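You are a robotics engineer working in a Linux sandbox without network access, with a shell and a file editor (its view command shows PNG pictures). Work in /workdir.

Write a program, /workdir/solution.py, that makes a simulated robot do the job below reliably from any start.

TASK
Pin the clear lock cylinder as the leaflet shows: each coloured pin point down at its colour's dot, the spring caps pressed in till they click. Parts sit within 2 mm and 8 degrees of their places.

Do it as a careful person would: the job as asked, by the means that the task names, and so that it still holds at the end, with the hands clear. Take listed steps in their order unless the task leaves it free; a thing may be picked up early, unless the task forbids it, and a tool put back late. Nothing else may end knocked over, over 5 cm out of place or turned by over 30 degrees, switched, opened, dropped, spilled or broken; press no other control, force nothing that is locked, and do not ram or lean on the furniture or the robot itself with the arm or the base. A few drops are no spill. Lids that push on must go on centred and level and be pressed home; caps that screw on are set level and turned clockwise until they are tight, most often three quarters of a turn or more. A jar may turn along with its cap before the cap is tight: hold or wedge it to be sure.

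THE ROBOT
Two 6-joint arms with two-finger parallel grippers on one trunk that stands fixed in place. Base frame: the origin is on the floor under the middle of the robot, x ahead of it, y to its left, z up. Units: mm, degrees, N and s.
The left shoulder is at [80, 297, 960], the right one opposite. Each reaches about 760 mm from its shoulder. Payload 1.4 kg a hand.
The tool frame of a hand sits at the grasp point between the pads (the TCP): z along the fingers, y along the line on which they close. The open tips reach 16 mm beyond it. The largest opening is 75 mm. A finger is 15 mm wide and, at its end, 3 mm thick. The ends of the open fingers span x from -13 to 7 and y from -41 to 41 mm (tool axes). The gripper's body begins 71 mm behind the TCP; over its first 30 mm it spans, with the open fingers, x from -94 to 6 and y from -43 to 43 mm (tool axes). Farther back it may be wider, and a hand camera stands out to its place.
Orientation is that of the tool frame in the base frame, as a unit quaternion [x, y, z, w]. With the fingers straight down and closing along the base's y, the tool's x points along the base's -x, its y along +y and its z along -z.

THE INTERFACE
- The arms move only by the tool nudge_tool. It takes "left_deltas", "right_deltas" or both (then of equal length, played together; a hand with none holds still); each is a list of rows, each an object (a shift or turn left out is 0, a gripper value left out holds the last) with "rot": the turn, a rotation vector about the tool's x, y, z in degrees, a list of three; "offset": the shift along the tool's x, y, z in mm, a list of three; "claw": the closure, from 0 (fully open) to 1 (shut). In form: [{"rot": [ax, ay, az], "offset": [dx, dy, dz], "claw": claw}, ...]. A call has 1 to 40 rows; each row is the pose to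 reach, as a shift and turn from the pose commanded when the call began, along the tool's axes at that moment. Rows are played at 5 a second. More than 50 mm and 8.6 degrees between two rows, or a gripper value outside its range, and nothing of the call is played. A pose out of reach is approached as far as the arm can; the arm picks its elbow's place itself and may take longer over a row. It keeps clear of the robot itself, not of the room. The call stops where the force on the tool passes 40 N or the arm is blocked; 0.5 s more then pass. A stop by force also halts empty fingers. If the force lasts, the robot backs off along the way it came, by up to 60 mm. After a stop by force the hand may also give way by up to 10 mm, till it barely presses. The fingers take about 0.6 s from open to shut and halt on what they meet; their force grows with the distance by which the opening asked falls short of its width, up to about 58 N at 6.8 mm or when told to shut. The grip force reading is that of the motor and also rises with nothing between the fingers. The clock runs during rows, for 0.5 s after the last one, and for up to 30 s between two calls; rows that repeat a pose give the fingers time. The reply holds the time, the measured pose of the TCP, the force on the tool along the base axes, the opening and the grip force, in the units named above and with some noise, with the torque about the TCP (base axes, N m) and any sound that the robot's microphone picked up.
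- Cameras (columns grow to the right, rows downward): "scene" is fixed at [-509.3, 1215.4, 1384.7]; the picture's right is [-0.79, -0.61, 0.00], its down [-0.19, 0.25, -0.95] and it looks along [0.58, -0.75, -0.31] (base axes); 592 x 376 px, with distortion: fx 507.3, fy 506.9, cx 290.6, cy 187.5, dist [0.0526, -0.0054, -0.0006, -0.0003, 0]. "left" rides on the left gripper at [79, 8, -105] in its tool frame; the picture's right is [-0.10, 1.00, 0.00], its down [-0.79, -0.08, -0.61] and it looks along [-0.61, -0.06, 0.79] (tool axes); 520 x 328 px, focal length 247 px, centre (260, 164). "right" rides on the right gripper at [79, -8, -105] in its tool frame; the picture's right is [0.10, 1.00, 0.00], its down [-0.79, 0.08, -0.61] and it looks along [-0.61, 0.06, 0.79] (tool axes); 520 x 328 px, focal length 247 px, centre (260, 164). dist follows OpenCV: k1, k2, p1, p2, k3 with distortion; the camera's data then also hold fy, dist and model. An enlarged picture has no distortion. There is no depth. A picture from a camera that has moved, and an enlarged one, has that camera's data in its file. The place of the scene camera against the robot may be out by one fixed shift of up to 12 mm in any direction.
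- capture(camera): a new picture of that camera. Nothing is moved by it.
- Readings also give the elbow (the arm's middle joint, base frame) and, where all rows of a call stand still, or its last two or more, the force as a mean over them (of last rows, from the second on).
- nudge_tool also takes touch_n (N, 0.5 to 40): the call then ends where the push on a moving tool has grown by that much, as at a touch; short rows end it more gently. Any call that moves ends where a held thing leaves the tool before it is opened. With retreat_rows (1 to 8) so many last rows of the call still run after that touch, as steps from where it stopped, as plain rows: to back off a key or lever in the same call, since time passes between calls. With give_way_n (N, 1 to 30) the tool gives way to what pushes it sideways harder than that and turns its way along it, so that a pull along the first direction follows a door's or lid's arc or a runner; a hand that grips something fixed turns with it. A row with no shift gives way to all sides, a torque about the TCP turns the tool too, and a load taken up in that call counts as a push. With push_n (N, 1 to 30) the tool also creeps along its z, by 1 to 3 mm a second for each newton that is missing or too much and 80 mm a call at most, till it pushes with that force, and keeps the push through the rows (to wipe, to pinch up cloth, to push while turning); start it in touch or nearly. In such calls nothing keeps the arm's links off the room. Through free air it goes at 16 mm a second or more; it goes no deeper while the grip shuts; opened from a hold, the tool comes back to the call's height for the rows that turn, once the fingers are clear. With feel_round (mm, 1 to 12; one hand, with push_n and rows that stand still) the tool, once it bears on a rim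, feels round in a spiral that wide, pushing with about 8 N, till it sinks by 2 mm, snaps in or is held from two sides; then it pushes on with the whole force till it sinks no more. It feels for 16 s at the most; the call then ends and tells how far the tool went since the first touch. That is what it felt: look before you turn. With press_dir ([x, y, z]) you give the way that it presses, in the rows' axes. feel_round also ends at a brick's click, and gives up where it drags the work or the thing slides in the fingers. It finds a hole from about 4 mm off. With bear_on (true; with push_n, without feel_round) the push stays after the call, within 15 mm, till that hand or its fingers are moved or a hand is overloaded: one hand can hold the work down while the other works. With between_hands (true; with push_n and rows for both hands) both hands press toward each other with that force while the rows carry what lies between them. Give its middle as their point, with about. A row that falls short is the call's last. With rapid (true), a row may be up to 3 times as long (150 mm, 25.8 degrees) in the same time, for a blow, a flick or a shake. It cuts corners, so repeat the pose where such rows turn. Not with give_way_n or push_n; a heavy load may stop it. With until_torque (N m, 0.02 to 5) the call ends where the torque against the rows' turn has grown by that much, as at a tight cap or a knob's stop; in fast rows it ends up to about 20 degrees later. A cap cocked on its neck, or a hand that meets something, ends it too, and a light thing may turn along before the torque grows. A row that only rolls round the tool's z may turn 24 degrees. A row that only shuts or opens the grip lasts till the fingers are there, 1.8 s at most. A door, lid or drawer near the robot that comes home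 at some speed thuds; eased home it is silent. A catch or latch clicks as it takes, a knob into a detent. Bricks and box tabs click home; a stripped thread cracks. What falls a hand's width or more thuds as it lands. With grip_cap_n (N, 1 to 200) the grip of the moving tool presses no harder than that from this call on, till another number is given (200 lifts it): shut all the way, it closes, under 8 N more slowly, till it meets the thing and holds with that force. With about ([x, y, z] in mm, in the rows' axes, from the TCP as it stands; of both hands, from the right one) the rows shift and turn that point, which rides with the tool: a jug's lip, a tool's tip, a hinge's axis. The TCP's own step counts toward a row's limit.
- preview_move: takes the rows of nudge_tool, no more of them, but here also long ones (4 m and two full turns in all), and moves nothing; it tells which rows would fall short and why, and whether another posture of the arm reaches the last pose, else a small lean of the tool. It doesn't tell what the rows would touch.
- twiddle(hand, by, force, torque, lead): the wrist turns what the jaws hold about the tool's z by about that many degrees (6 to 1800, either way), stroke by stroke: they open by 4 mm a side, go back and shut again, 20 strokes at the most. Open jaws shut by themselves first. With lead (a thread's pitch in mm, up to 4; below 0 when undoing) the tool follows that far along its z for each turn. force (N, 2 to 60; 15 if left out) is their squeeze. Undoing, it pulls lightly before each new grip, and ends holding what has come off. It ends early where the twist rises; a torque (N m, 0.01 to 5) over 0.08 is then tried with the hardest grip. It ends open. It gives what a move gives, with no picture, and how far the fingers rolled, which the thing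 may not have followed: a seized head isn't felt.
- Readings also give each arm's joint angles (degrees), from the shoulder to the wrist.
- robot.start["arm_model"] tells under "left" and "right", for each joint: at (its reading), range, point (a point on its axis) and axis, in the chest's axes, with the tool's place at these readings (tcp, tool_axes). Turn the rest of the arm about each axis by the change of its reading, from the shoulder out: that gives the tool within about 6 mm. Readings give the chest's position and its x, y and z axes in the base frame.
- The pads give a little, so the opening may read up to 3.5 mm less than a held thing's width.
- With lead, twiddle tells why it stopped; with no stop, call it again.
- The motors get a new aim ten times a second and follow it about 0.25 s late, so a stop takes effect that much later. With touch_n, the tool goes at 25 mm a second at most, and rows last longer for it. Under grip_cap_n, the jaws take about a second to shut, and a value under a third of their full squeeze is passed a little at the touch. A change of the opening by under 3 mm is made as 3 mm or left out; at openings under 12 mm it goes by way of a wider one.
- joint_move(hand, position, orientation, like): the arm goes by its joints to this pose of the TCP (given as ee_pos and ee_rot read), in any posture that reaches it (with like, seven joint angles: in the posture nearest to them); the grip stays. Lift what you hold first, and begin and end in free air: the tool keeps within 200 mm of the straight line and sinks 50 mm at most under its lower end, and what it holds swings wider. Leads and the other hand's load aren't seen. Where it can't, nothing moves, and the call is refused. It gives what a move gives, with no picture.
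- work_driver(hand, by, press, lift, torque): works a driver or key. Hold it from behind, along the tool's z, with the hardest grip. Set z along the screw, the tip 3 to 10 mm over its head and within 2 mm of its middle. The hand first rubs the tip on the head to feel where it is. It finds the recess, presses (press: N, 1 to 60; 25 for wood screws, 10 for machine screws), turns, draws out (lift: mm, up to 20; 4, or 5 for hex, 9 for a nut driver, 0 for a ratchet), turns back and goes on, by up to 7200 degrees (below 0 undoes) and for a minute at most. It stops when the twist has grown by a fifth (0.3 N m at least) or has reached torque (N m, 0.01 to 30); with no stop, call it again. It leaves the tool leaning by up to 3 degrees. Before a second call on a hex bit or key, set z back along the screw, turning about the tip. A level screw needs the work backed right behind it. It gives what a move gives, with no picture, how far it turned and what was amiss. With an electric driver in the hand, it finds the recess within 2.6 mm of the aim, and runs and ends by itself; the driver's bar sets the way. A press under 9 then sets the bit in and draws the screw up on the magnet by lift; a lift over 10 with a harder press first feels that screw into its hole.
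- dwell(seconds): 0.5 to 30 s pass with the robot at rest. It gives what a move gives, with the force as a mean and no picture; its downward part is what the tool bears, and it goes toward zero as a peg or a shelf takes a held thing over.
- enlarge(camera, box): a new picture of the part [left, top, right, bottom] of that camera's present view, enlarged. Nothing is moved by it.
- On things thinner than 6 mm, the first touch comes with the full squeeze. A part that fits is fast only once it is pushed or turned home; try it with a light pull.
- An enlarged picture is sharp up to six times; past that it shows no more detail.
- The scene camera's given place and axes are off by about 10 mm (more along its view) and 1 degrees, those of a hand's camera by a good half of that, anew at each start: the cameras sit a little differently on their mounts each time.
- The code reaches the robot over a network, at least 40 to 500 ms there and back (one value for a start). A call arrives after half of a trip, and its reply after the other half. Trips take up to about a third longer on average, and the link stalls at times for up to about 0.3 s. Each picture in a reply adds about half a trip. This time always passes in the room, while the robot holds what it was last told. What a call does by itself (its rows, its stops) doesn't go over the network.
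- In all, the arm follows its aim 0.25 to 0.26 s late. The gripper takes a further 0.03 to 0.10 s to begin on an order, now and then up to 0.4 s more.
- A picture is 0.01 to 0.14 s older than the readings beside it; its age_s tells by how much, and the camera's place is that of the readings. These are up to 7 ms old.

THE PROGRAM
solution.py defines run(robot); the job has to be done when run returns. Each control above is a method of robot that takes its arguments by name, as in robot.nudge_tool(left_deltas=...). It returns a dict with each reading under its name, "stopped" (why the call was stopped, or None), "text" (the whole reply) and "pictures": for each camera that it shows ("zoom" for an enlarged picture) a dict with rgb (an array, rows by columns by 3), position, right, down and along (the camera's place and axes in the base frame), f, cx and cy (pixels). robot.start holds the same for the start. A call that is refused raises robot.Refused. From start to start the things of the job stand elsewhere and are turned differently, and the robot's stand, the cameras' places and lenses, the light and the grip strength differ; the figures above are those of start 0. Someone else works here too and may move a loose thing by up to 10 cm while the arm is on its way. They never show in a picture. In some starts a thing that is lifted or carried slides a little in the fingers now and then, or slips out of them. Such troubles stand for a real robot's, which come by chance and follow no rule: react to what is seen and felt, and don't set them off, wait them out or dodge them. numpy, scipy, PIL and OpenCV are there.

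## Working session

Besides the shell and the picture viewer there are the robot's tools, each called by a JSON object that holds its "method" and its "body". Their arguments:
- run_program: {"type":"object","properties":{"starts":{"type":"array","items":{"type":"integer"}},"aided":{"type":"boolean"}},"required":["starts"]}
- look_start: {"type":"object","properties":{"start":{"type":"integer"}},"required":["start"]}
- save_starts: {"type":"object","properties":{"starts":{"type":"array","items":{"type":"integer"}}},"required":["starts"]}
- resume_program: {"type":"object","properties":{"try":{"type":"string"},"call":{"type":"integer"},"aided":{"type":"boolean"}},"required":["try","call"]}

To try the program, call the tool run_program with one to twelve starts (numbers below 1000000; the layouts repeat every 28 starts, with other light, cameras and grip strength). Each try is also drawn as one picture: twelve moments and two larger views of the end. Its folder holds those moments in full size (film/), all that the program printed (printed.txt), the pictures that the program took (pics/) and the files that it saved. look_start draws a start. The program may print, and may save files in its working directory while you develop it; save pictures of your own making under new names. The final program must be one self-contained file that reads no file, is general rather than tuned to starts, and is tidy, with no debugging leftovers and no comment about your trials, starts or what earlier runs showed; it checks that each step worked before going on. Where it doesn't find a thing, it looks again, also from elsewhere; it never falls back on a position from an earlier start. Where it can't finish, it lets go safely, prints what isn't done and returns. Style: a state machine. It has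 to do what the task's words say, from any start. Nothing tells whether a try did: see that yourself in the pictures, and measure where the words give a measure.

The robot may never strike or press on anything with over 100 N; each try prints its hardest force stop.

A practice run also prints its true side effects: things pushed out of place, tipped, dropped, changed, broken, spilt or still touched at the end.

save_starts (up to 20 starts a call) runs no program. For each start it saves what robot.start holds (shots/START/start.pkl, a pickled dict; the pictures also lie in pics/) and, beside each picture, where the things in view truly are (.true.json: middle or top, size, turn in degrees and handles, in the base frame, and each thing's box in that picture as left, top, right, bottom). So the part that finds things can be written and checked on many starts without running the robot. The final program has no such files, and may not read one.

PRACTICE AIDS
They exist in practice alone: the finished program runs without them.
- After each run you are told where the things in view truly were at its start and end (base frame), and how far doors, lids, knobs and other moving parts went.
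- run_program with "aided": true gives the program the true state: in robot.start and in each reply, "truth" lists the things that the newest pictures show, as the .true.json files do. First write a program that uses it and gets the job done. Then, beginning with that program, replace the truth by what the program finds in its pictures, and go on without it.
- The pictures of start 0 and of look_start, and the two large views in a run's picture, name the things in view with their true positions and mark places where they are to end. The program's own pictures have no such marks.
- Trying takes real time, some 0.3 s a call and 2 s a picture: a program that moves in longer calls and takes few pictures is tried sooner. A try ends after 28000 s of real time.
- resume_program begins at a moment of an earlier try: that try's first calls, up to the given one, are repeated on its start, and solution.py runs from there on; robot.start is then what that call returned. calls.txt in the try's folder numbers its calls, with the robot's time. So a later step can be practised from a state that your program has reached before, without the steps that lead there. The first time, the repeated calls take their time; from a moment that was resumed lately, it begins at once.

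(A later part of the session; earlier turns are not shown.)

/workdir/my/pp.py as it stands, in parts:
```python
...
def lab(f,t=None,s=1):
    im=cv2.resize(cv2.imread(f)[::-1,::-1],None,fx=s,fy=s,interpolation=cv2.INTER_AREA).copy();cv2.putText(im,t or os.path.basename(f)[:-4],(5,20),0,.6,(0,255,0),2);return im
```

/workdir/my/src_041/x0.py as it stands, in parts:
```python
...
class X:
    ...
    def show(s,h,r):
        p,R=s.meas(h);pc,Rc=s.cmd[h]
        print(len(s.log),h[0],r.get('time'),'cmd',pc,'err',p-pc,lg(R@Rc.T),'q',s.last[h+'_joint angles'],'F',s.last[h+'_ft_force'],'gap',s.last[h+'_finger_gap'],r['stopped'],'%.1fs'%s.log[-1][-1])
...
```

```bash
cd /workdir; cat src/d_arm.py
```

```text
# ---------------------------------------------------------------- one arm

STIFFNESS = np.radians([80, 80, 80, 12, 12, 12])       # N m for each degree of a joint
FRICTION = np.array([.26, .28, .4, .5, .5, .42])       # degrees by which a joint trails its aim
WEIGHT = dict(core=3., key=1.1)


class Trouble(Exception):
    """A step did not work out."""


def read_camera(picture):
    axes = Rotation.from_matrix(np.array([picture[k] for k in ('right', 'down', 'along')]).T)
    return pose(axes.as_matrix(), picture['position'])


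class Arm:
    """One arm with its camera: learns where the hand truly is and moves it in the kit's frame."""

    # What the arm's readings leave out: joint zeros, camera mount, shoulder place, sag,
    # play, and a remainder that fades as the joints move on.
    ZERO, MOUNT, SHOULDER, SAG, PLAY, REST = (slice(6 * k, 6 * k + 6) for k in range(6))
    USUAL = np.r_[np.zeros(18), 0, .05, .02, .5, .4, 0, -.17, -.05, 0, -.03, -.03, -.06, np.zeros(6)]
    DOUBT = np.r_[.6, .6, .6, 3, 3, 3, 5, 5, 6, 1, 1, 1, 15, 15, 15, .4, .4, 4,
                  .001, .05, .1, .3, .3, .001, .08, .03, .03, .04, .04, .04,
                  .12, .05, .05, .1, .1, .1]

    def __init__(self, robot, name):
        self.robot, self.name = robot, name
        self.side = 1 if name == 'left' else -1
        start = robot.start
        first_joint = np.array(start['arm_model'][name]['point'][0]) * (1, 1, 0)
        self.shoulder = pose(at=np.round(start['chest position']) + first_joint)
        self.in_kit = None
        self.home = np.array([45 * self.side, 0, 100, 70, 0, 0.])
        self.errors, self.spread = self.USUAL.copy(), np.diag(self.DOUBT**2)
        self.way, self.lag, self.friction = np.zeros(6), np.zeros(6), FRICTION
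        self.q = self.aim = self.joints(start)
        self.gap = start[name + '_finger_gap']
        self.reply = start
        self.mount = inv(self.read_pose(start)) @ read_camera(start['pictures'][name])
        self.wide = View(start['pictures'][name])
        self.knows_fingers = self.crept = False
        self.held = None                            # the part in the fingers, in the tool's frame
        self.lost = None                            # the last one, where it left them unasked
        self.shunned = []                           # poses of the tool in which a step has failed
        self.sounds = ''
        self.other = None

    # ---- readings

    def read_pose(self, reply):
        return pose(Rotation.from_quat(reply[self.name + '_ee_rot']).as_matrix(),
                    reply[self.name + '_ee_pos'])

    def joints(self, reply):
        """The joint angles, made finer by the tool's pose in the same reply."""
        a, s = reply[self.name + '_joint angles'], self.side
        q = np.array([-s * a[0], a[1], a[3], a[4], s * (a[5] - 90), -s * a[6]])
        model, read = self.shoulder @ forward(q), self.read_pose(reply)
        weight = 1 / np.array([.08, .08, .08, .04, .04, .04])
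        miss = weight * np.r_[read[:3, 3] - model[:3, 3], turn_of(read @ inv(model))]
        slopes = jacobian(q) * weight[:, None]
        return q + np.linalg.solve(slopes.T @ slopes + np.eye(6) / .035**2, slopes.T @ miss)

    def note(self, reply):
        q = self.joints(reply)
        moved = q - self.q
        self.way = np.clip(self.way + moved * (np.abs(moved) > .04) / .15, -1, 1)
        keep = np.ones(len(self.errors))
        keep[self.REST] = np.exp(-.003 - np.abs(moved) / 3 - np.abs(moved).max() / 20)
        self.errors = self.errors * keep
        self.spread = self.spread * np.outer(keep, keep) + np.diag((1 - keep**2) * self.DOUBT**2)
        self.q, self.gap, self.reply = q, reply[self.name + '_finger_gap'], reply
        self.sounds += str(reply.get('heard') or '')
        self.friction = FRICTION + (0, .07, 0, 0, 0, 0) * np.abs(gravity_torque(q))
        self.lag = self.aim + self.droop(q) - q

    def strain(self):
        """How far each joint is held off its aim, beyond what friction explains."""
        return self.lag - np.clip(self.lag, -1.3 * self.friction, 1.3 * self.friction)

    def give(self, q, point, force):
        """How far the joints yield to a force (N, in the kit's axes) on a point of the tool."""
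        return np.degrees(force @ self.root[:3, :3] @ jacobian(q, point)[:3]) / 1000 / STIFFNESS

    def droop(self, q):
        if self.held is None or self.held.small:
            return np.zeros(6)
        return self.give(q, self.held.middle, -WEIGHT[self.held.kind] * EZ)

    # ---- where the hand truly is

    def bent(self, q, errors, torque):
        return (q + errors[self.ZERO] + errors[self.SAG] * torque + errors[self.PLAY] * self.way
                + errors[self.REST] - .07 * self.strain())

    def camera(self, errors=None, torque=None):
        errors = self.errors if errors is None else errors
        torque = gravity_torque(self.q) if torque is None else torque
        return (self.in_kit @ twist(errors[self.SHOULDER]) @ forward(self.bent(self.q, errors, torque))
                @ self.mount @ twist(errors[self.MOUNT]))

    @property
    def root(self):
        return self.in_kit @ twist(self.errors[self.SHOULDER])

    @property
    def lens(self):
        """The camera's pose in the tool's frame."""
        return self.mount @ twist(self.errors[self.MOUNT])

    def tool(self, q=None):
        """The true pose of the tool, now or at other joint readings."""
        q = self.q if q is None else q
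        return self.root @ forward(self.bent(q, self.errors, gravity_torque(q)))

    def load(self):
        """The held part in the kit's frame."""
        return self.held.moved(self.tool())

    def solve(self, tool):
        """The joint readings at which the tool truly has a pose (roughly, for a stack of poses)."""
        q = inverse(inv(self.root) @ tool)
        near = q - self.errors[self.ZERO] if q.ndim == 1 and not np.isnan(q).any() else self.q
        return q - self.bent(0, self.errors, gravity_torque(near))

    def camera_slopes(self):
        torque = gravity_torque(self.q)
        back = inv(self.camera(torque=torque))
        steps = np.array([back @ self.camera(self.errors + .001 * e, torque)
                          for e in np.eye(len(self.errors))])
        return np.c_[steps[:, :3, 3], np.degrees(steps[:, (2, 0, 1), (1, 2, 0)])].T / .001

    def learn(self, seen, information):
        """Takes a camera pose, found with this much information, into the arm's errors."""
        noise = inv(information + 1e-6 * np.eye(6)) + np.diag([.1, .1, .1, .02, .02, .02])**2
        before = self.errors
        for _ in range(3):
            slopes, step = self.camera_slopes(), inv(self.camera()) @ seen
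            miss = np.r_[step[:3, 3], turn_of(step)]
            gain = self.spread @ slopes.T @ inv(slopes @ self.spread @ slopes.T + noise)
            self.errors = before + gain @ (miss + slopes @ (self.errors - before))
            if norm(miss) < 3:
                break
        self.spread = self.spread - gain @ slopes @ self.spread
        self.spread = (self.spread + self.spread.T) / 2

    # ---- looking

    def view_of(self, picture):
        self.crept |= stride(read_camera(picture), self.read_pose(self.reply) @ self.mount) > 2.3
        margin = 1 if self.knows_fingers else 8
        hidden = [apply(inv(self.lens), hull) for hull in hand_hulls(self.gap, margin)]
        return View(picture, None if self.in_kit is None else self.camera(), hidden)

    def snap(self):
        return self.view_of(self.robot.capture(camera=self.name)['pictures'][self.name])

    def enlarge(self, pixel, times):
        half = self.wide.size / times / 2
        middle = np.clip(pixel, half, self.wide.size - half)
        box = np.rint(np.r_[middle - half, middle + half]).astype(int).tolist()
        return self.view_of(self.robot.enlarge(camera=self.name, box=box)['pictures']['zoom'])

    def panorama(self):
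        """The whole view at twice the detail, put together from its enlarged quarters."""
        w, h = (self.wide.size // 2).tolist()
        tiles = [[self.robot.enlarge(camera=self.name, box=[x, y, x + w, y + h])['pictures']['zoom']
                  for x in (0, w)] for y in (0, h)]
        whole = joined(*[joined(upper['rgb'], lower['rgb']) for upper, lower in zip(*tiles)])
        return self.view_of(dict(tiles[0][0], rgb=whole))

    def close_up(self, point, span):
        """An enlarged view, span mm high, round a point."""
        wide = self.wide
        wide.camera = self.camera()
        return self.enlarge(wide.project(point), np.clip(wide.size[1] / span / wide.scale(point), 1.2, 6))

    def at_rest(self, take):
        """The views that take() returns, taken again if the arm has moved since its last readings."""
        for _ in range(3):
            self.crept = False
            views = take()
            if not self.crept:
                break
            self.note(self.robot.dwell(seconds=1))
        return views

    def locate(self, views, rods=()):
        """Corrects the hand's place by views taken just now; tells whether they matched the kit."""
        slopes, camera = self.camera_slopes(), self.camera()
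        spread = slopes @ self.spread @ slopes.T + np.diag([.15, .15, .15, .03, .03, .03])**2
        for widen, enough in ((1, .4), (12, .52)):
            x, information, share, lock = fit_camera(views, camera, spread * widen, rods, .3 * widen)
            if share > enough:
                break
        else:
            return False
        if widen > 1:
            self.spread[self.REST, self.REST] += widen * np.diag(self.DOUBT[self.REST]**2)
        unbiased = x + np.linalg.solve(information + 1e-3 * np.eye(6), inv(spread * widen) @ x)
        self.learn(camera @ twist(unbiased), information)
        Lock.frame = lock
        for view in views:
            view.camera = self.camera()
        return True

    def learn_fingers(self):
        """Finds how the camera sits on the hand from the fingers' outline, open and shut."""
        views = []
        for gap in (FULL_GAP, 20):
            self.grip(gap)
            views.append(self.enlarge((260, 185), 2.2))
            views[-1].free[:], views[-1].gap = 1, self.gap
        spread = self.spread[self.MOUNT, self.MOUNT]
        x, information, share = fit_edges(
            views, lambda eye, x, view: finger_edges(view.gap),
            lambda x, view: inv(self.mount @ twist(self.errors[self.MOUNT] + x)), spread)
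        if share > .5:
            noise = inv(information + 1e-6 * np.eye(6)) + np.diag([.3, .1, .3, .02, .02, .02])**2
            gain = self.spread[:, self.MOUNT] @ inv(spread + noise)
            self.errors = self.errors + self.spread[:, self.MOUNT] @ inv(spread) @ x
            self.spread = self.spread - gain @ self.spread[self.MOUNT]
            self.knows_fingers = True

    # ---- moving

    def anchor(self):
        """Makes the present pose the commanded one, so that the aim is known exactly."""
        here = self.shoulder @ forward(self.q)
        self.aim = self.q
        try:
            self.note(self.robot.joint_move(
                hand=self.name, position=here[:3, 3].tolist(),
                orientation=Rotation.from_matrix(here[:3, :3]).as_quat().tolist(),
                like=self.reply[self.name + '_joint angles']))
        except self.robot.Refused:
            pass

    def play(self, aims, gap=None, **options):
        """Sends joint aims as rows, the fingers going to gap at the end; tells whether all were played."""
        aims = [row for a, b in zip([self.aim, *aims], aims)
                for row in np.linspace(a, b, 2 + int(stride(forward(a), forward(b)) / 45))[1:]]
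        for first in range(0, len(aims), 40):
            batch, back = aims[first:first + 40], inv(forward(self.aim))
            steps = [back @ forward(aim) for aim in batch]
            rows = [dict(rot=turn_of(s).tolist(), offset=s[:3, 3].tolist()) for s in steps]
            if gap is not None and first + 40 >= len(aims):
                for row in rows[-3:]:
                    row['claw'] = float(np.clip(1 - gap / FULL_GAP, 0, 1))
            reply = self.robot.nudge_tool(**{self.name + '_deltas': rows}, **options)
            self.aim = batch[-1]
            self.note(reply)
            self.other.note(reply)
            cut_short = reply['stopped'] or 'short by' in reply['text']
            if cut_short:
                # A stop takes the aims of both arms away.
                self.other.anchor()
                self.anchor()
            if self.held and self.gap < 2:
                self.lost, self.held = self.load(), None
                raise Trouble(f'the {self.lost.kind} slipped out of the fingers')
            if cut_short:
                return False
        return True

    def follow(self, path, gap=None, push=np.zeros(6)):
        """Takes the joints along a path, aiming past it by what friction holds them back."""
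        aims, at = [], self.q
        lead = np.clip(self.lag / self.friction, -.5, .5)
        path = np.array(path)
        moving = np.abs(path - at).max(0) > .03
        for k, q in enumerate(path):
            ahead = path[min(k + 1, len(path) - 1)] - at
            lead = np.where(moving & (np.abs(ahead) > .01), np.sign(ahead), lead)
            aims.append(q - self.droop(q) + lead * self.friction + push)
            at = q
        return self.play(aims, gap)

    def travel(self, *stations, gap=None, pace=30):
        """Goes by the joints through other joint readings, easing in and out."""
        corners = np.vstack([np.linspace(a, b, 7)[:-1] for a, b in zip([self.q, *stations], stations)]
                            + [stations[-1]])
        poses = [forward(q) for q in corners]
        gone = np.cumsum([0, *map(stride, poses, poses[1:])])
        marks = gone[-1] * eased(gone[-1] / pace)
        return self.follow(np.array([np.interp(marks, gone, joint) for joint in corners.T]).T, gap)

    def route(self, goal, room):
        """Stations on a free way to other joint readings; room(q) is the clearance along a path."""
        ends = min(room(self.q[None])[0], 14), min(room(goal[None])[0], 14)
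        best, widest = [goal], -np.inf
        for lift, lower, home in [(0, 0, 0), (40, 0, 0), (0, 40, 0), (40, 40, 0), (100, 40, 0),
                                  (40, 100, 0), (160, 0, 0), (0, 160, 0), (160, 50, 0),
                                  (50, 160, 0), (160, 160, 0), (160, 160, 1)]:
            stations = [*self.risen(self.q, lift), *[self.home] * home,
                        *self.risen(goal, lower)[::-1], goal]
            path = np.vstack([np.linspace(a, b, 3 + int(np.abs(a - b).max() / 2))
                              for a, b in zip([self.q, *stations], stations)])
            tips = np.array([forward(q)[:3, 3] for q in path])
            wanted = np.minimum(14, np.minimum(ends[0] - 1.5 + .1 * norm(tips - tips[0]),
                                               ends[1] - 1.5 + .1 * norm(tips - tips[-1])))
            spare = (room(path) - wanted).min()
            if spare > widest:
                best, widest = stations, spare
            if spare >= 0:
                break
        if widest < -8:
            raise Trouble(f'no free way for the {self.name} hand')
        return best

    def risen(self, q, height):
        """Joint readings on the way up from others, drawing in where the arm is too short."""
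        stations, tool = [], forward(q)
        for _ in range(0, height, 20):
            tool = shifted(tool, 20 * EZ)
            for _ in range(12):
                if joint_room(inverse(tool)) > 0:
                    q = inverse(tool)
                    break
                tool = shifted(tool, -4 * unit(tool[:3, 3] * (1, 1, 0)))
            else:
                q = np.clip(q - (0, 2.5, 0, 0, 0, 0), JOINT_LOW, JOINT_HIGH)
                tool = forward(q)
            stations.append(q)
        return stations

    def balls(self):
        """The whole arm as it stands, for the other arm to keep clear of."""
        return np.vstack([carried(self.tool(), hand_balls(self.gap)[-41:]),
                          carried(self.tool(), np.array([[-10, 0, -12, 22 + self.gap / 3]])),
                          link_balls(self.root, self.q)])

    def glide(self, goal, pace=12, gap=None, push=np.zeros(6)):
        """Takes the tool along a straight line to a pose."""
        here = self.tool()
        rows = max(norm(goal[:3, 3] - here[:3, 3]) / pace, norm(turn_of(inv(here) @ goal)) / 4)
        path = [self.solve(between(here, goal, s)) for s in eased(rows)]
        if joint_room(np.array(path)).min() < -2.5:
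            raise Trouble(f'the {self.name} hand cannot reach')
        return self.follow(path, gap, push)

    def miss(self, goal, point):
        here = self.tool()
        return np.r_[apply(goal, point) - apply(here, point), turn_of(goal @ inv(here))]

    def trim(self, goal, point=(0, 0, 0), within=(.6, .6, 1.2), turned=1.2, tries=6):
        """Works a point of the tool to its goal with the few joints that serve best.

        A joint at rest jumps when it breaks free, so each one that moves adds some scatter.
        """
        weight = 1 / np.r_[within, np.broadcast_to(turned, 3)]
        extra = np.zeros(6)
        for _ in range(tries):
            miss = self.miss(goal, point) * weight
            if np.abs(miss).max() < 1:
                return True
            axes = np.kron(np.eye(2), self.root[:3, :3])
            step = fewest_joints(axes @ jacobian(self.q, point) * weight[:, None], miss,
                                 .17 * self.friction)
            before, way = self.q, np.sign(step)
            extra = np.where(extra * way > 0, extra, 0)
            resting = np.clip(self.lag, -.5 * self.friction, .5 * self.friction)
            aim = self.q - self.droop(self.q) + np.where(way, step + way * self.friction + extra, resting)
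            if not self.play([aim - .5 * step, aim - .15 * step, aim]):
                return False
            extra += np.where((self.q - before) * way < .3 * np.abs(step), .2 * way * self.friction, 0)
        return np.abs(self.miss(goal, point) * weight).max() < 1

    def lean(self, rest, point, forces):
        """From the aim rest, leans a point of the tool on what it touches with each force in turn."""
        return self.play([rest + self.give(self.q, point, force) for force in forces])

    def grip(self, gap, force=200):
        self.play([self.aim], gap, grip_cap_n=force)


def stride(a, b):
    """The size of a step between two poses in mm, a degree counting as six."""
    return max(norm(a[:3, 3] - b[:3, 3]), 6 * norm(turn_of(inv(a) @ b)))


def eased(rows):
    """Shares of a way that would take so many rows at full pace, with a soft start and end."""
    count = int(np.ceil(rows)) + 3
    speed = np.minimum(1, np.minimum(np.arange(1, count + 1) / 2.5, np.arange(count, 0, -1) / 4.5))
    return np.cumsum(speed) / speed.sum()


def fewest_joints(slopes, miss, scatter):
    """The joint step with the least expected miss, counting each moved joint's scatter."""
    best, least = None, np.inf
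    for chosen in list(itertools.product((0, 1), repeat=6))[1:]:
        used = slopes * chosen
        step = np.linalg.solve(used.T @ used + .02 * np.eye(6), used.T @ miss)
        stuck = np.abs(step) < 1.2 * scatter
        cost = ((miss - used @ step)**2).sum() + ((used * scatter * (1 + stuck))**2).sum()
        if cost < least:
            best, least = step, cost
    return best


def sweeping(push, toward):
    """Forces that keep up a push while a sideways force grows, weaving from side to side."""
    share = np.linspace(0, 1, 13)[:, None]
    weave = .6 * np.sin(5 * np.pi * share) * np.cross(unit(push), toward)
    return [*(push + (.3 + .7 * share) * (toward + weave)), 1.5 * push, 1.5 * push]
```

```bash
cd /workdir; cat src/dev.py; cat src/z_run.py; cat ex/full.py; cat my/b.sh my/s.sh my/lib.py my/pp.py; grep -v "loc " runs/044_start1008/out.txt | head -20 | cut -c1-200; sed -n 40,62p runs/044_start1008/calls.txt; ls runs/044_start1008/pics | head -100 | tr '\n' ' '
```

```text
# ---- development harness (not part of the final program)
import sys as _sys, pickle as _pk, time as _tm, os as _os, traceback as _tb
np.set_printoptions(precision=2,suppress=True,linewidth=220)
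cv2.setNumThreads(1)
class Rec:
    def __init__(s,robot):
        s._r=robot;s.start=robot.start;s.Refused=robot.Refused;s.n=0;s.truth=robot.start.get('truth');s._f=open('log.pk','wb');s.t=0;s.views=[];s.TR={};s._v=open('views.pk','wb')
        _pk.dump(('start',{},robot.start),s._f)
    def __getattr__(s,name):
        if name.startswith('_'): raise AttributeError(name)
        def f(**k):
            s.n+=1
            try: r=getattr(s._r,name)(**k)
            except s.Refused as e: print('#%d REFUSED'%s.n,name,e);raise
            s.truth=r.get('truth',s.truth);s.t=r.get('time',s.t)
            for t in r.get('truth') or []: s.TR[t['name'],tuple(t['centre'])]=dict(t,n=s.n)
            _pk.dump((name,k,{**r,'pictures':{}}),s._f)
            if name!='preview_move' and (r['stopped'] or 'short by' in r['text']): print('#%d STOP'%s.n,r['stopped'],[l for l in r['text'].split('\n') if 'short' in l])
            for l in r['text'].split('\n'):
                if 'sound' in l or 'heard' in l: print('#%d'%s.n,l)
            return r
        return f
def dev(main):
    def run(robot):
        out=_sys.stdout;_sys.stdout=open('out.txt','w',buffering=1);t=_tm.time();global R;R=Rec(robot)
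        try: main(R)
        except Exception: _tb.print_exc(file=_sys.stdout);print('CRASH',_tb.format_exc()[-80:],file=out)
        while R.views: _flush()
        print('calls',R.n,'real %.0f cpu %.0f'%(_tm.time()-t,_tm.process_time()));R._f.close();_sys.stdout=out
    return run
def D(*a): print('#%d'%R.n,*[round(float(x),2) if isinstance(x,(float,np.floating)) else x for x in a])
def save(name,obj): _pk.dump(obj,open(name+'.pkl','wb'))
def vd(v): return dict(v.__dict__)
def _st(a): return {k:(vd(v) if k=='wide' else (v.kind,v.frame) if k=='held' and v else v) for k,v in a.__dict__.items() if k not in('robot','other')}
def ckpt(name,arms,extra=None): save('ck_'+name,([_st(a) for a in arms],extra,R.n));D('CKPT',name)
def restore(path):
    st,extra,R.n=_pk.load(open(path,'rb'));arms=[]
    for d in st:
        a=Arm.__new__(Arm);a.__dict__.update(d);a.robot=R;w=View.__new__(View);w.__dict__.update(d['wide']);a.wide=w;a.__dict__.pop('droop',None);a.held=None if d['held'] is None else Part(*d['held']);a.note(a.reply);arms.append(a)
    arms[0].other,arms[1].other=arms[::-1]
    return arms,extra
def draw(name,views,parts):
    ims=[]
    for v in views:
        im=v.rgb[:,:,::-1].copy()
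        for p in parts:
            P=apply(p.frame,p.edges(apply(inv(p.frame),v.eye))[:,0]);px=v.project(P)
            for q in px[v.shows(px)]: cv2.circle(im,tuple(np.rint(q*16).astype(int).tolist()),10,(0,255,0),-1,cv2.LINE_AA,4)
        ims.append(im[::-1,::-1])
    cv2.imwrite('d_%03d_%s.jpg'%(R.n,name),np.hstack(ims))
_vo=Arm.view_of
def _view_of(self,picture):
    v=_vo(self,picture);R.views.append((R.n,self.name,self.gap,v))
    while len(R.views)>8: _flush()
    return v
def _flush():
    n,name,gap,v=R.views.pop(0);d=vd(v);d.update(n=n,arm=name,gap=gap,rgb=cv2.imencode('.png',v.rgb,[cv2.IMWRITE_PNG_COMPRESSION,1])[1],free=cv2.imencode('.png',v.free)[1]);_pk.dump(d,R._v);R._v.flush()
Arm.view_of=_view_of
_fc=fit_camera;_M=[0]
def fit_camera(*a,**k):
    r=_fc(*a,**k);_M[0]=r[2];return r
_loc=Arm.locate
def _locate(self,*a,**k):
    b=self.tool();ok=_loc(self,*a,**k);D('  loc',self.name,'OK' if ok else 'FAIL',_M[0],-self.miss(b,(0,0,10))[:3].round(1),'lock',np.r_[(Lock.to_kit(LOCK_MIDDLE)-LOCK_MIDDLE)[:2],turn_of(Lock.frame)[2]].round(1));return ok
Arm.locate=_locate
# ---- job logging and checkpoints
import io as _io
class _P(_pk.Pickler):
    def persistent_id(s,o):
        if isinstance(o,Rec): return 'R'
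        if isinstance(o,type) and globals().get(o.__name__) is o and o.__name__ in('Arm','View','Part','Site','Grip','Stand','Plan','Job'): return o.__name__
class _U(_pk.Unpickler):
    def persistent_load(s,i): return globals().get(i)
def jload(path):
    j,n,name,Lock.frame=_U(open(path,'rb')).load()
    return j,n,name
def resume(d,n):
    import glob
    j,R.n,name=jload(sorted(glob.glob('/workdir/runs/%s/ck/%04d_*'%(d,n)))[0]);D('RESUMED',d,name);return j,getattr(j,name)
def _pd(p): return '%s(%.1f,%.1f,%.1f %s)'%(p.kind,*p.middle,'h%d t%d'%(heading(p.axis),angle(p.axis,EZ)) if p.small else turn_of(p.frame[:3,:3]@ALONG_BORE.T).round(1))
def _state(name):
    f=getattr(Job,name)
    def g(self):
        _os.makedirs('ck',exist_ok=True);R.k=R.__dict__.get('k',0)+1
        with open('ck/%04d_%03d_%s'%(R.n,R.k,name),'wb') as o: _P(o).dump((self,R.n,name,Lock.frame))
        D('==',name,'t=%.0f'%R.t);r=f(self)
        if name in('choose','rescue') and r==self.approach:
            p=self.plan;D('PLAN',_pd(self.part),p.arm.name,p.site.name,p.site.hole,'cost',p.cost,p.grip.cost,p.pick.cost,'w',p.grip.width,p.pick.gap,'z',p.grip.frame[:3,2].round(2),p.arm.solve(p.pick.tool).round())
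        if name=='survey': D('LOOSE',dict(self.missing()),' '.join(map(_pd,self.loose)))
        if name=='read_dots': D(self.dots)
        return r
    g.__name__=name;setattr(Job,name,g)
for _n in 'wake survey read_dots rescue choose approach grasp carry lay_down slide_in push_home check_seat drop_in press inspect recover finish straighten tamp shove'.split():
    if hasattr(Job,_n): _state(_n)
_bf=best_fit
def best_fit(part,fit,guesses,good):
    S=[]
    def f(*a):
        r=fit(*a);S.append(r[1]);return r
    p,sh=_bf(part,f,guesses,good);D('  fit',sh,'(%.2f %d)'%(S[0],len(S)),_pd(p),'d',(p.middle-part.middle).round(1),turn_of(inv(part.frame)@p.frame).round(1));return p,sh
_sil=seen_in_lock
def seen_in_lock(part,views):
    f=Part.fit;S=[]
    def g(*a,**k):
        r=f(*a,**k);S.append(r);return r
    Part.fit=g;r=_sil(part,views);Part.fit=f;D('  inlock',r,S[0][1],_pd(S[0][0]));return r
_cf=confirm
def confirm(part,views,rods):
    p=_cf(part,views,rods);draw('pre_'+part.kind+('' if p else '_FAIL'),views,[p or part])
    if p and p.small: D('  discord',discord(views,p.kind,p.middle[None],p.axis))
    return p
_fh=fit_in_hand
def fit_in_hand(held,tool,views):
    p=_fh(held,tool,views);draw('hand_'+held.kind+('' if p else '_FAIL'),views,[Part(held.kind,tool@(p or held).frame)]);return p
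def _mv(name):
    f=getattr(Arm,name)
    def g(self,*a,**k):
        r=f(self,*a,**k)
        if self.knows_fingers:
            if self.held: p=self.load();w=('tip',p.tip.round(1),(np.degrees(p.axis[:2]) if p.small else turn_of(p.frame[:3,:3]@ALONG_BORE.T)).round(1))
            else: w=('pad',apply(self.tool(),(0,0,12)).round(1))
            if name in('trim','glide') and not self.held: w+=('miss',self.miss(a[0],(0,0,12)).round(1))
            D('   ',name,*w,'F',self.reply[self.name+'_ft_force'],'gap',self.gap)
        return r
    setattr(Arm,name,g)
for _n in('glide','trim','lean','grip'): _mv(_n)
_dc=dot_colours
def dot_colours(v):
    r=_dc(v);D('dots',r);return r
_sel=select
def select(c,wanted,known,least):
    r=_sel(c,wanted,known,least);D('SELECT',dict(wanted),least,' '.join('%s%d'%(p.kind[:3],100*s) for s,p in sorted(c,key=lambda e:-e[0]) if p in r));return r
def run(robot):
    job = Job(robot)
    job.run(job.wake)
@dev
def run(robot):
    j=Job(robot);j.run(j.wake)
#!/bin/bash
# b.sh ex/file.py ... : builds a development solution.py
cd /workdir
( for f in src/[a-h]_*.py src/dev.py "$@"; do cat $f; echo; echo; done ) > solution.py && python3 -m py_compile solution.py
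#!/bin/bash
for d in /workdir/runs/$1_start*; do echo "== $(basename $d) $(tail -1 $d/out.txt)"; awk '/^#[0-9]+/{n=$1} /Setback|Not done|pinned|STOP|REFUSED|Error|heard: [^s]/{print n, substr($0,1,150)}' $d/out.txt; done
import sys,os,pickle,glob,json,time
sys.path.insert(0,'/workdir/my')
from mont import mont
for _f in sorted(glob.glob('/workdir/src/[a-h]_*.py')):
    exec(compile(open(_f).read(),_f,'exec'))
np.set_printoptions(precision=2,suppress=True,linewidth=220)
def mkview(d):
    v=View.__new__(View);v.__dict__.update(d);return v
def load(p): return pickle.load(open(p,'rb'))
def canvas(v,s=2): return cv2.resize(v.rgb[:,:,::-1].copy(),None,fx=s,fy=s,interpolation=cv2.INTER_CUBIC)
def dots(im,px,s=2,col=(0,255,0),r=1):
    for p in px:
        if np.abs(p).max()<1e4: cv2.circle(im,tuple(np.rint(((p+.5)*s-.5)*16).astype(int).tolist()),int(r*16),col,-1,cv2.LINE_AA,4)
def show(ims,cols,name='a'): cv2.imwrite('/workdir/my/%s.png'%name,mont(ims,cols))
def logs(d):
    f=open(d+'/log.pk','rb');o=[]
    while True:
        try:o.append(pickle.load(f))
        except Exception:return o
def ortho(views,o,u,w,ur,wr,s=4,step=10,gam=1):
    U,W=np.meshgrid(np.arange(ur[0],ur[1],1/s),np.arange(wr[1],wr[0],-1/s));P=np.array(o)+U[...,None]*u+W[...,None]*w
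    im=np.zeros((*U.shape,3),np.uint8)
    for v in views:
        px=v.project(P);m=v.shows(px,0);im[m]=sample(v.rgb,px)[m][:,::-1]
    im=(255*(im/255.)**gam).astype(np.uint8)
    for a in range(-500,500,step):
        for b in range(-500,500,step):
            if ur[0]<=a<ur[1] and wr[0]<b<=wr[1]: cv2.drawMarker(im,(int((a-ur[0])*s),int((wr[1]-b)*s)),(255,255,0),0,4)
        if ur[0]<=a<ur[1]: cv2.putText(im,str(a),(int((a-ur[0])*s)-8,10),0,.33,(255,100,0))
        if wr[0]<a<=wr[1]: cv2.putText(im,str(a),(0,int((wr[1]-a)*s)+3),0,.33,(255,100,0))
    return im
def overlay(v,parts,s=1,r=.7):
    im=canvas(v,s)
    for p in parts:
        rows=p.edges(apply(inv(p.frame),v.eye));P=apply(p.frame,rows[:,0]);P=P[~behind(P,v.eye,SCREENS)];dots(im,v.project(P),s,r=r)
    return im
def moves(d):
    Lg=logs(d);rb=type('R',(),dict(start=Lg[0][2]));A={n:Arm(rb,n) for n in('left','right')};out=dict(left=[],right=[])
    for i,(name,k,r) in enumerate(Lg):
        if name=='joint_move': a=A[k['hand']];a.aim=a.q;a.note(r)
        if name=='nudge_tool':
            for h,a in A.items():
                if h+'_deltas' in k:
                    aims=np.array([a.aim]+[inverse(forward(a.aim)@pose(turn(w['rot']),w['offset'])) for w in k[h+'_deltas']]);q0=a.q;a.aim=aims[-1];a.note(r)
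                    out[h].append(dict(n=i,aims=aims,q0=q0,q=a.q,r=r))
    return out
def getarms(path):
    st,extra,n=load(path);arms=[]
    for d in st:
        a=Arm.__new__(Arm);a.__dict__.update(d);a.wide=mkview(d['wide']);a.__dict__.pop('droop',None);a.sounds='';a.shunned=[];a.held=None if d['held'] is None else Part(*d['held']);a.note(a.reply);arms.append(a)
    arms[0].other,arms[1].other=arms[::-1]
    for a in arms: a.robot=type('R',(),dict(start=load('/workdir/shots/0/start.pkl')))
    return arms,extra
def views(d,lo=0,hi=1e9):
    f=open(d+'/views.pk','rb');o=[]
    while True:
        try:x=pickle.load(f)
        except Exception:return o
        if x['n']>hi: return o
        if x['n']>=lo: x['rgb']=cv2.imdecode(x['rgb'],1);x['free']=cv2.imdecode(x['free'],0);o.append(mkview(x))
def survey(k):
    d='/workdir/sur/%d'%k
    c='/workdir/sur/c%d.pkl'%k
    if not os.path.exists(c):
        pickle.dump([v.__dict__ for v in views(d) if v.size[0]>1000],open(c,'wb'))
    V=[mkview(x) for x in load(c)]
    return V,truth(k)
def truth(k):
    T={}
    for t in load('/workdir/sur/%d/ck_sur.pkl'%k)[1]: T[t['name'],tuple(t['centre'])]=t
    for f in glob.glob('/workdir/shots/%d/pics/*.true.json'%k)+glob.glob('/workdir/shots/%d/*.true.json'%k):
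        J=json.load(open(f));J=J if isinstance(J,list) else J.get('things',[])
        for t in J:
            if 'centre' in t and not any(t['name']==n and norm(np.subtract(c,t['centre']))<4 for n,c in T): T[t['name'],tuple(t['centre'])]=t
    T=list(T.values());key=[t for t in T if 'giant' in t['name']][0]
    o=np.array([key['centre'][0]-82,key['centre'][1]+181,740])
    kind=lambda n:{'cylinder':'core','giant':'key','spring':'cap'}.get(n.split()[0],n.split()[0])
    return [dict(t,at=np.array(t['centre'])-o,kind=kind(t['name'])) for t in T]
def crop(v,P,span=50,n=100):
    w=unit(P-v.eye);r=unit(np.cross(w,EZ) if abs(w[2])<.999 else EX);d=np.cross(w,r)
    g=(np.arange(n)-n/2+.5)*span/n;G=P+g[None,:,None]*r+g[:,None,None]*d
    return sample(v.rgb,v.project(G))[:,:,::-1].copy()
def world(k):
    arms,_=getarms('/workdir/sur/%d/ck_sur.pkl'%k)
    P=[Part(kind,f) for s,kind,f in load('/workdir/sur/w%d.pkl'%k)]
    if k==11:
        P=[p for p in P if norm(p.middle-(-171,62,12))>5]+[Part.at('cap',(-163,58,15),unit([-.75,.5,-.41]))]
    return arms,P
class _U(pickle.Unpickler):
    def persistent_load(s,i): return globals().get(i)
def jl(run,n,name=''):
    j,n,name,Lock.frame=_U(open(sorted(glob.glob('/workdir/runs/%s/ck/%04d_*%s'%(run,n,name)))[0],'rb')).load();return j
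def cks(run): return [(int(os.path.basename(f)[:4]),os.path.basename(f)[9:],f) for f in sorted(glob.glob('/workdir/runs/%s/ck/*'%run))]
def jf(f):
    j,n,name,Lock.frame=_U(open(f,'rb')).load();return j
def overlay(v,parts,s=1,r=.7):
    im=canvas(v,s)
    for p in parts:
        rows=p.edges(apply(inv(p.frame),v.eye));P=apply(p.frame,rows[:,0]);px=v.project(P[~screened(P,v.eye)]);dots(im,px[v.shows(px)],s,r=r)
    return im
exec(open('/workdir/my/lib.py').read())
def pics(run):
    return {int(os.path.basename(f).split('_')[0]):f for f in glob.glob('/workdir/runs/%s/pics/*.png'%run)}
def lab(f,t=None,s=1):
    im=cv2.resize(cv2.imread(f)[::-1,::-1],None,fx=s,fy=s,interpolation=cv2.INTER_AREA).copy();cv2.putText(im,t or os.path.basename(f)[:-4],(5,20),0,.6,(0,255,0),2);return im
#0 == wake t=0
40 85.1 s nudge_tool
41 85.4 s capture
42 88.0 s nudge_tool
43 88.4 s capture
44 90.1 s nudge_tool
45 90.5 s enlarge
46 92.2 s nudge_tool
47 92.6 s enlarge
48 95.5 s nudge_tool
49 95.8 s capture
50 97.6 s nudge_tool
51 97.9 s enlarge
52 99.6 s nudge_tool
53 100.0 s enlarge
54 102.7 s nudge_tool
55 103.1 s capture
56 104.8 s nudge_tool
57 105.2 s enlarge
58 106.8 s nudge_tool
59 107.2 s enlarge
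60 110.1 s nudge_tool
61 110.5 s capture
62 112.3 s nudge_tool
000_left.json 000_left.png 000_right.json 000_right.png 000_scene.json 000_scene.png 008_left.json 008_left.png 010_left.json 010_left.png 013_left.json 013_left.png 015_left.json 015_left.png 018_left.json 018_left.png 020_left.json 020_left.png 023_left.json 023_left.png 026_left.json 026_left.png 028_zoom.json 028_zoom.png 030_zoom.json 030_zoom.png 035_right.json 035_right.png 037_right.json 037_right.png 040_right.json 040_right.png 042_right.json 042_right.png 045_right.json 045_right.png 047_right.json 047_right.png 050_right.json 050_right.png 052_right.json 052_right.png 055_right.json 055_right.png 057_zoom.json 057_zoom.png 059_zoom.json 059_zoom.png 062_right.json 062_right.png 064_zoom.json 064_zoom.png 066_zoom.json 066_zoom.png 069_right.json 069_right.png 071_zoom.json 071_zoom.png 073_zoom.json 073_zoom.png 076_right.json 076_right.png 078_zoom.json 078_zoom.png 080_zoom.json 080_zoom.png 083_right.json 083_right.png 085_zoom.json 085_zoom.png 087_zoom.json 087_zoom.png 090_right.json 090_right.png 092_zoom.json 092_zoom.png 094_zoom.json 094_zoom.png 097_right.json 097_right.png 099_zoom.json 099_zoom.png 10000_right.json 10000_right.png 10002_zoom.json 10002_zoom.png 10004_zoom.json 10004_zoom.png 10006_right.json 10006_right.png 10008_zoom.json 10008_zoom.png 10010_zoom.json 10010_zoom.png 10012_right.json 10012_right.png 10014_zoom.json 10014_zoom.png 10016_zoom.json 10016_zoom.png 
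```

```bash
cd /workdir; export OMP_NUM_THREADS=1 OPENBLAS_NUM_THREADS=1; cat > my/t1.py <<'E'
exec(open('/workdir/my/pp.py').read())
d='/workdir/runs/044_start1008/pics/'
show([lab(d+f) for f in ['026_left.png','028_zoom.png','030_zoom.png','055_right.png','057_zoom.png','059_zoom.png','035_right.png','037_right.png','000_right.png']],3)
E
timeout 100 python3 my/t1.py; cat runs/044_start1008/pics/000_right.json; cat runs/044_start1008/pics/057_zoom.json; cat runs/044_start1008/pics/000_left.json; cat runs/044_start1008/pics/028_zoom.json
```

```text
{"position": [190.2, -62.6, 1102.9], "right": [-0.1068, 0.9943, -0.0036], "down": [0.7787, 0.0858, 0.6216], "along": [0.6183, 0.0636, -0.7833], "f": 246.7, "cx": 260.0, "cy": 164.0, "age_s": 0.041}{"position": [273.3, -252.4, 1015.2], "right": [-0.7401, 0.666, 0.0942], "down": [0.4406, 0.3742, 0.816], "along": [0.5082, 0.6453, -0.5704], "f": 539.5, "cx": 260.0, "cy": 118.1, "age_s": 0.036}{"position": [239.1, 243.3, 1102.8], "right": [0.0961, 0.9954, 0.0069], "down": [0.7797, -0.0796, 0.621], "along": [0.6188, -0.0544, -0.7838], "f": 246.7, "cx": 260.0, "cy": 164.0, "age_s": 0.02}{"position": [256.2, 130.6, 1048.3], "right": [0.2241, 0.9629, 0.1507], "down": [0.7914, -0.2701, 0.5484], "along": [0.5687, -0.0036, -0.8225], "f": 539.5, "cx": 260.0, "cy": 118.1, "age_s": 0.026}
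```

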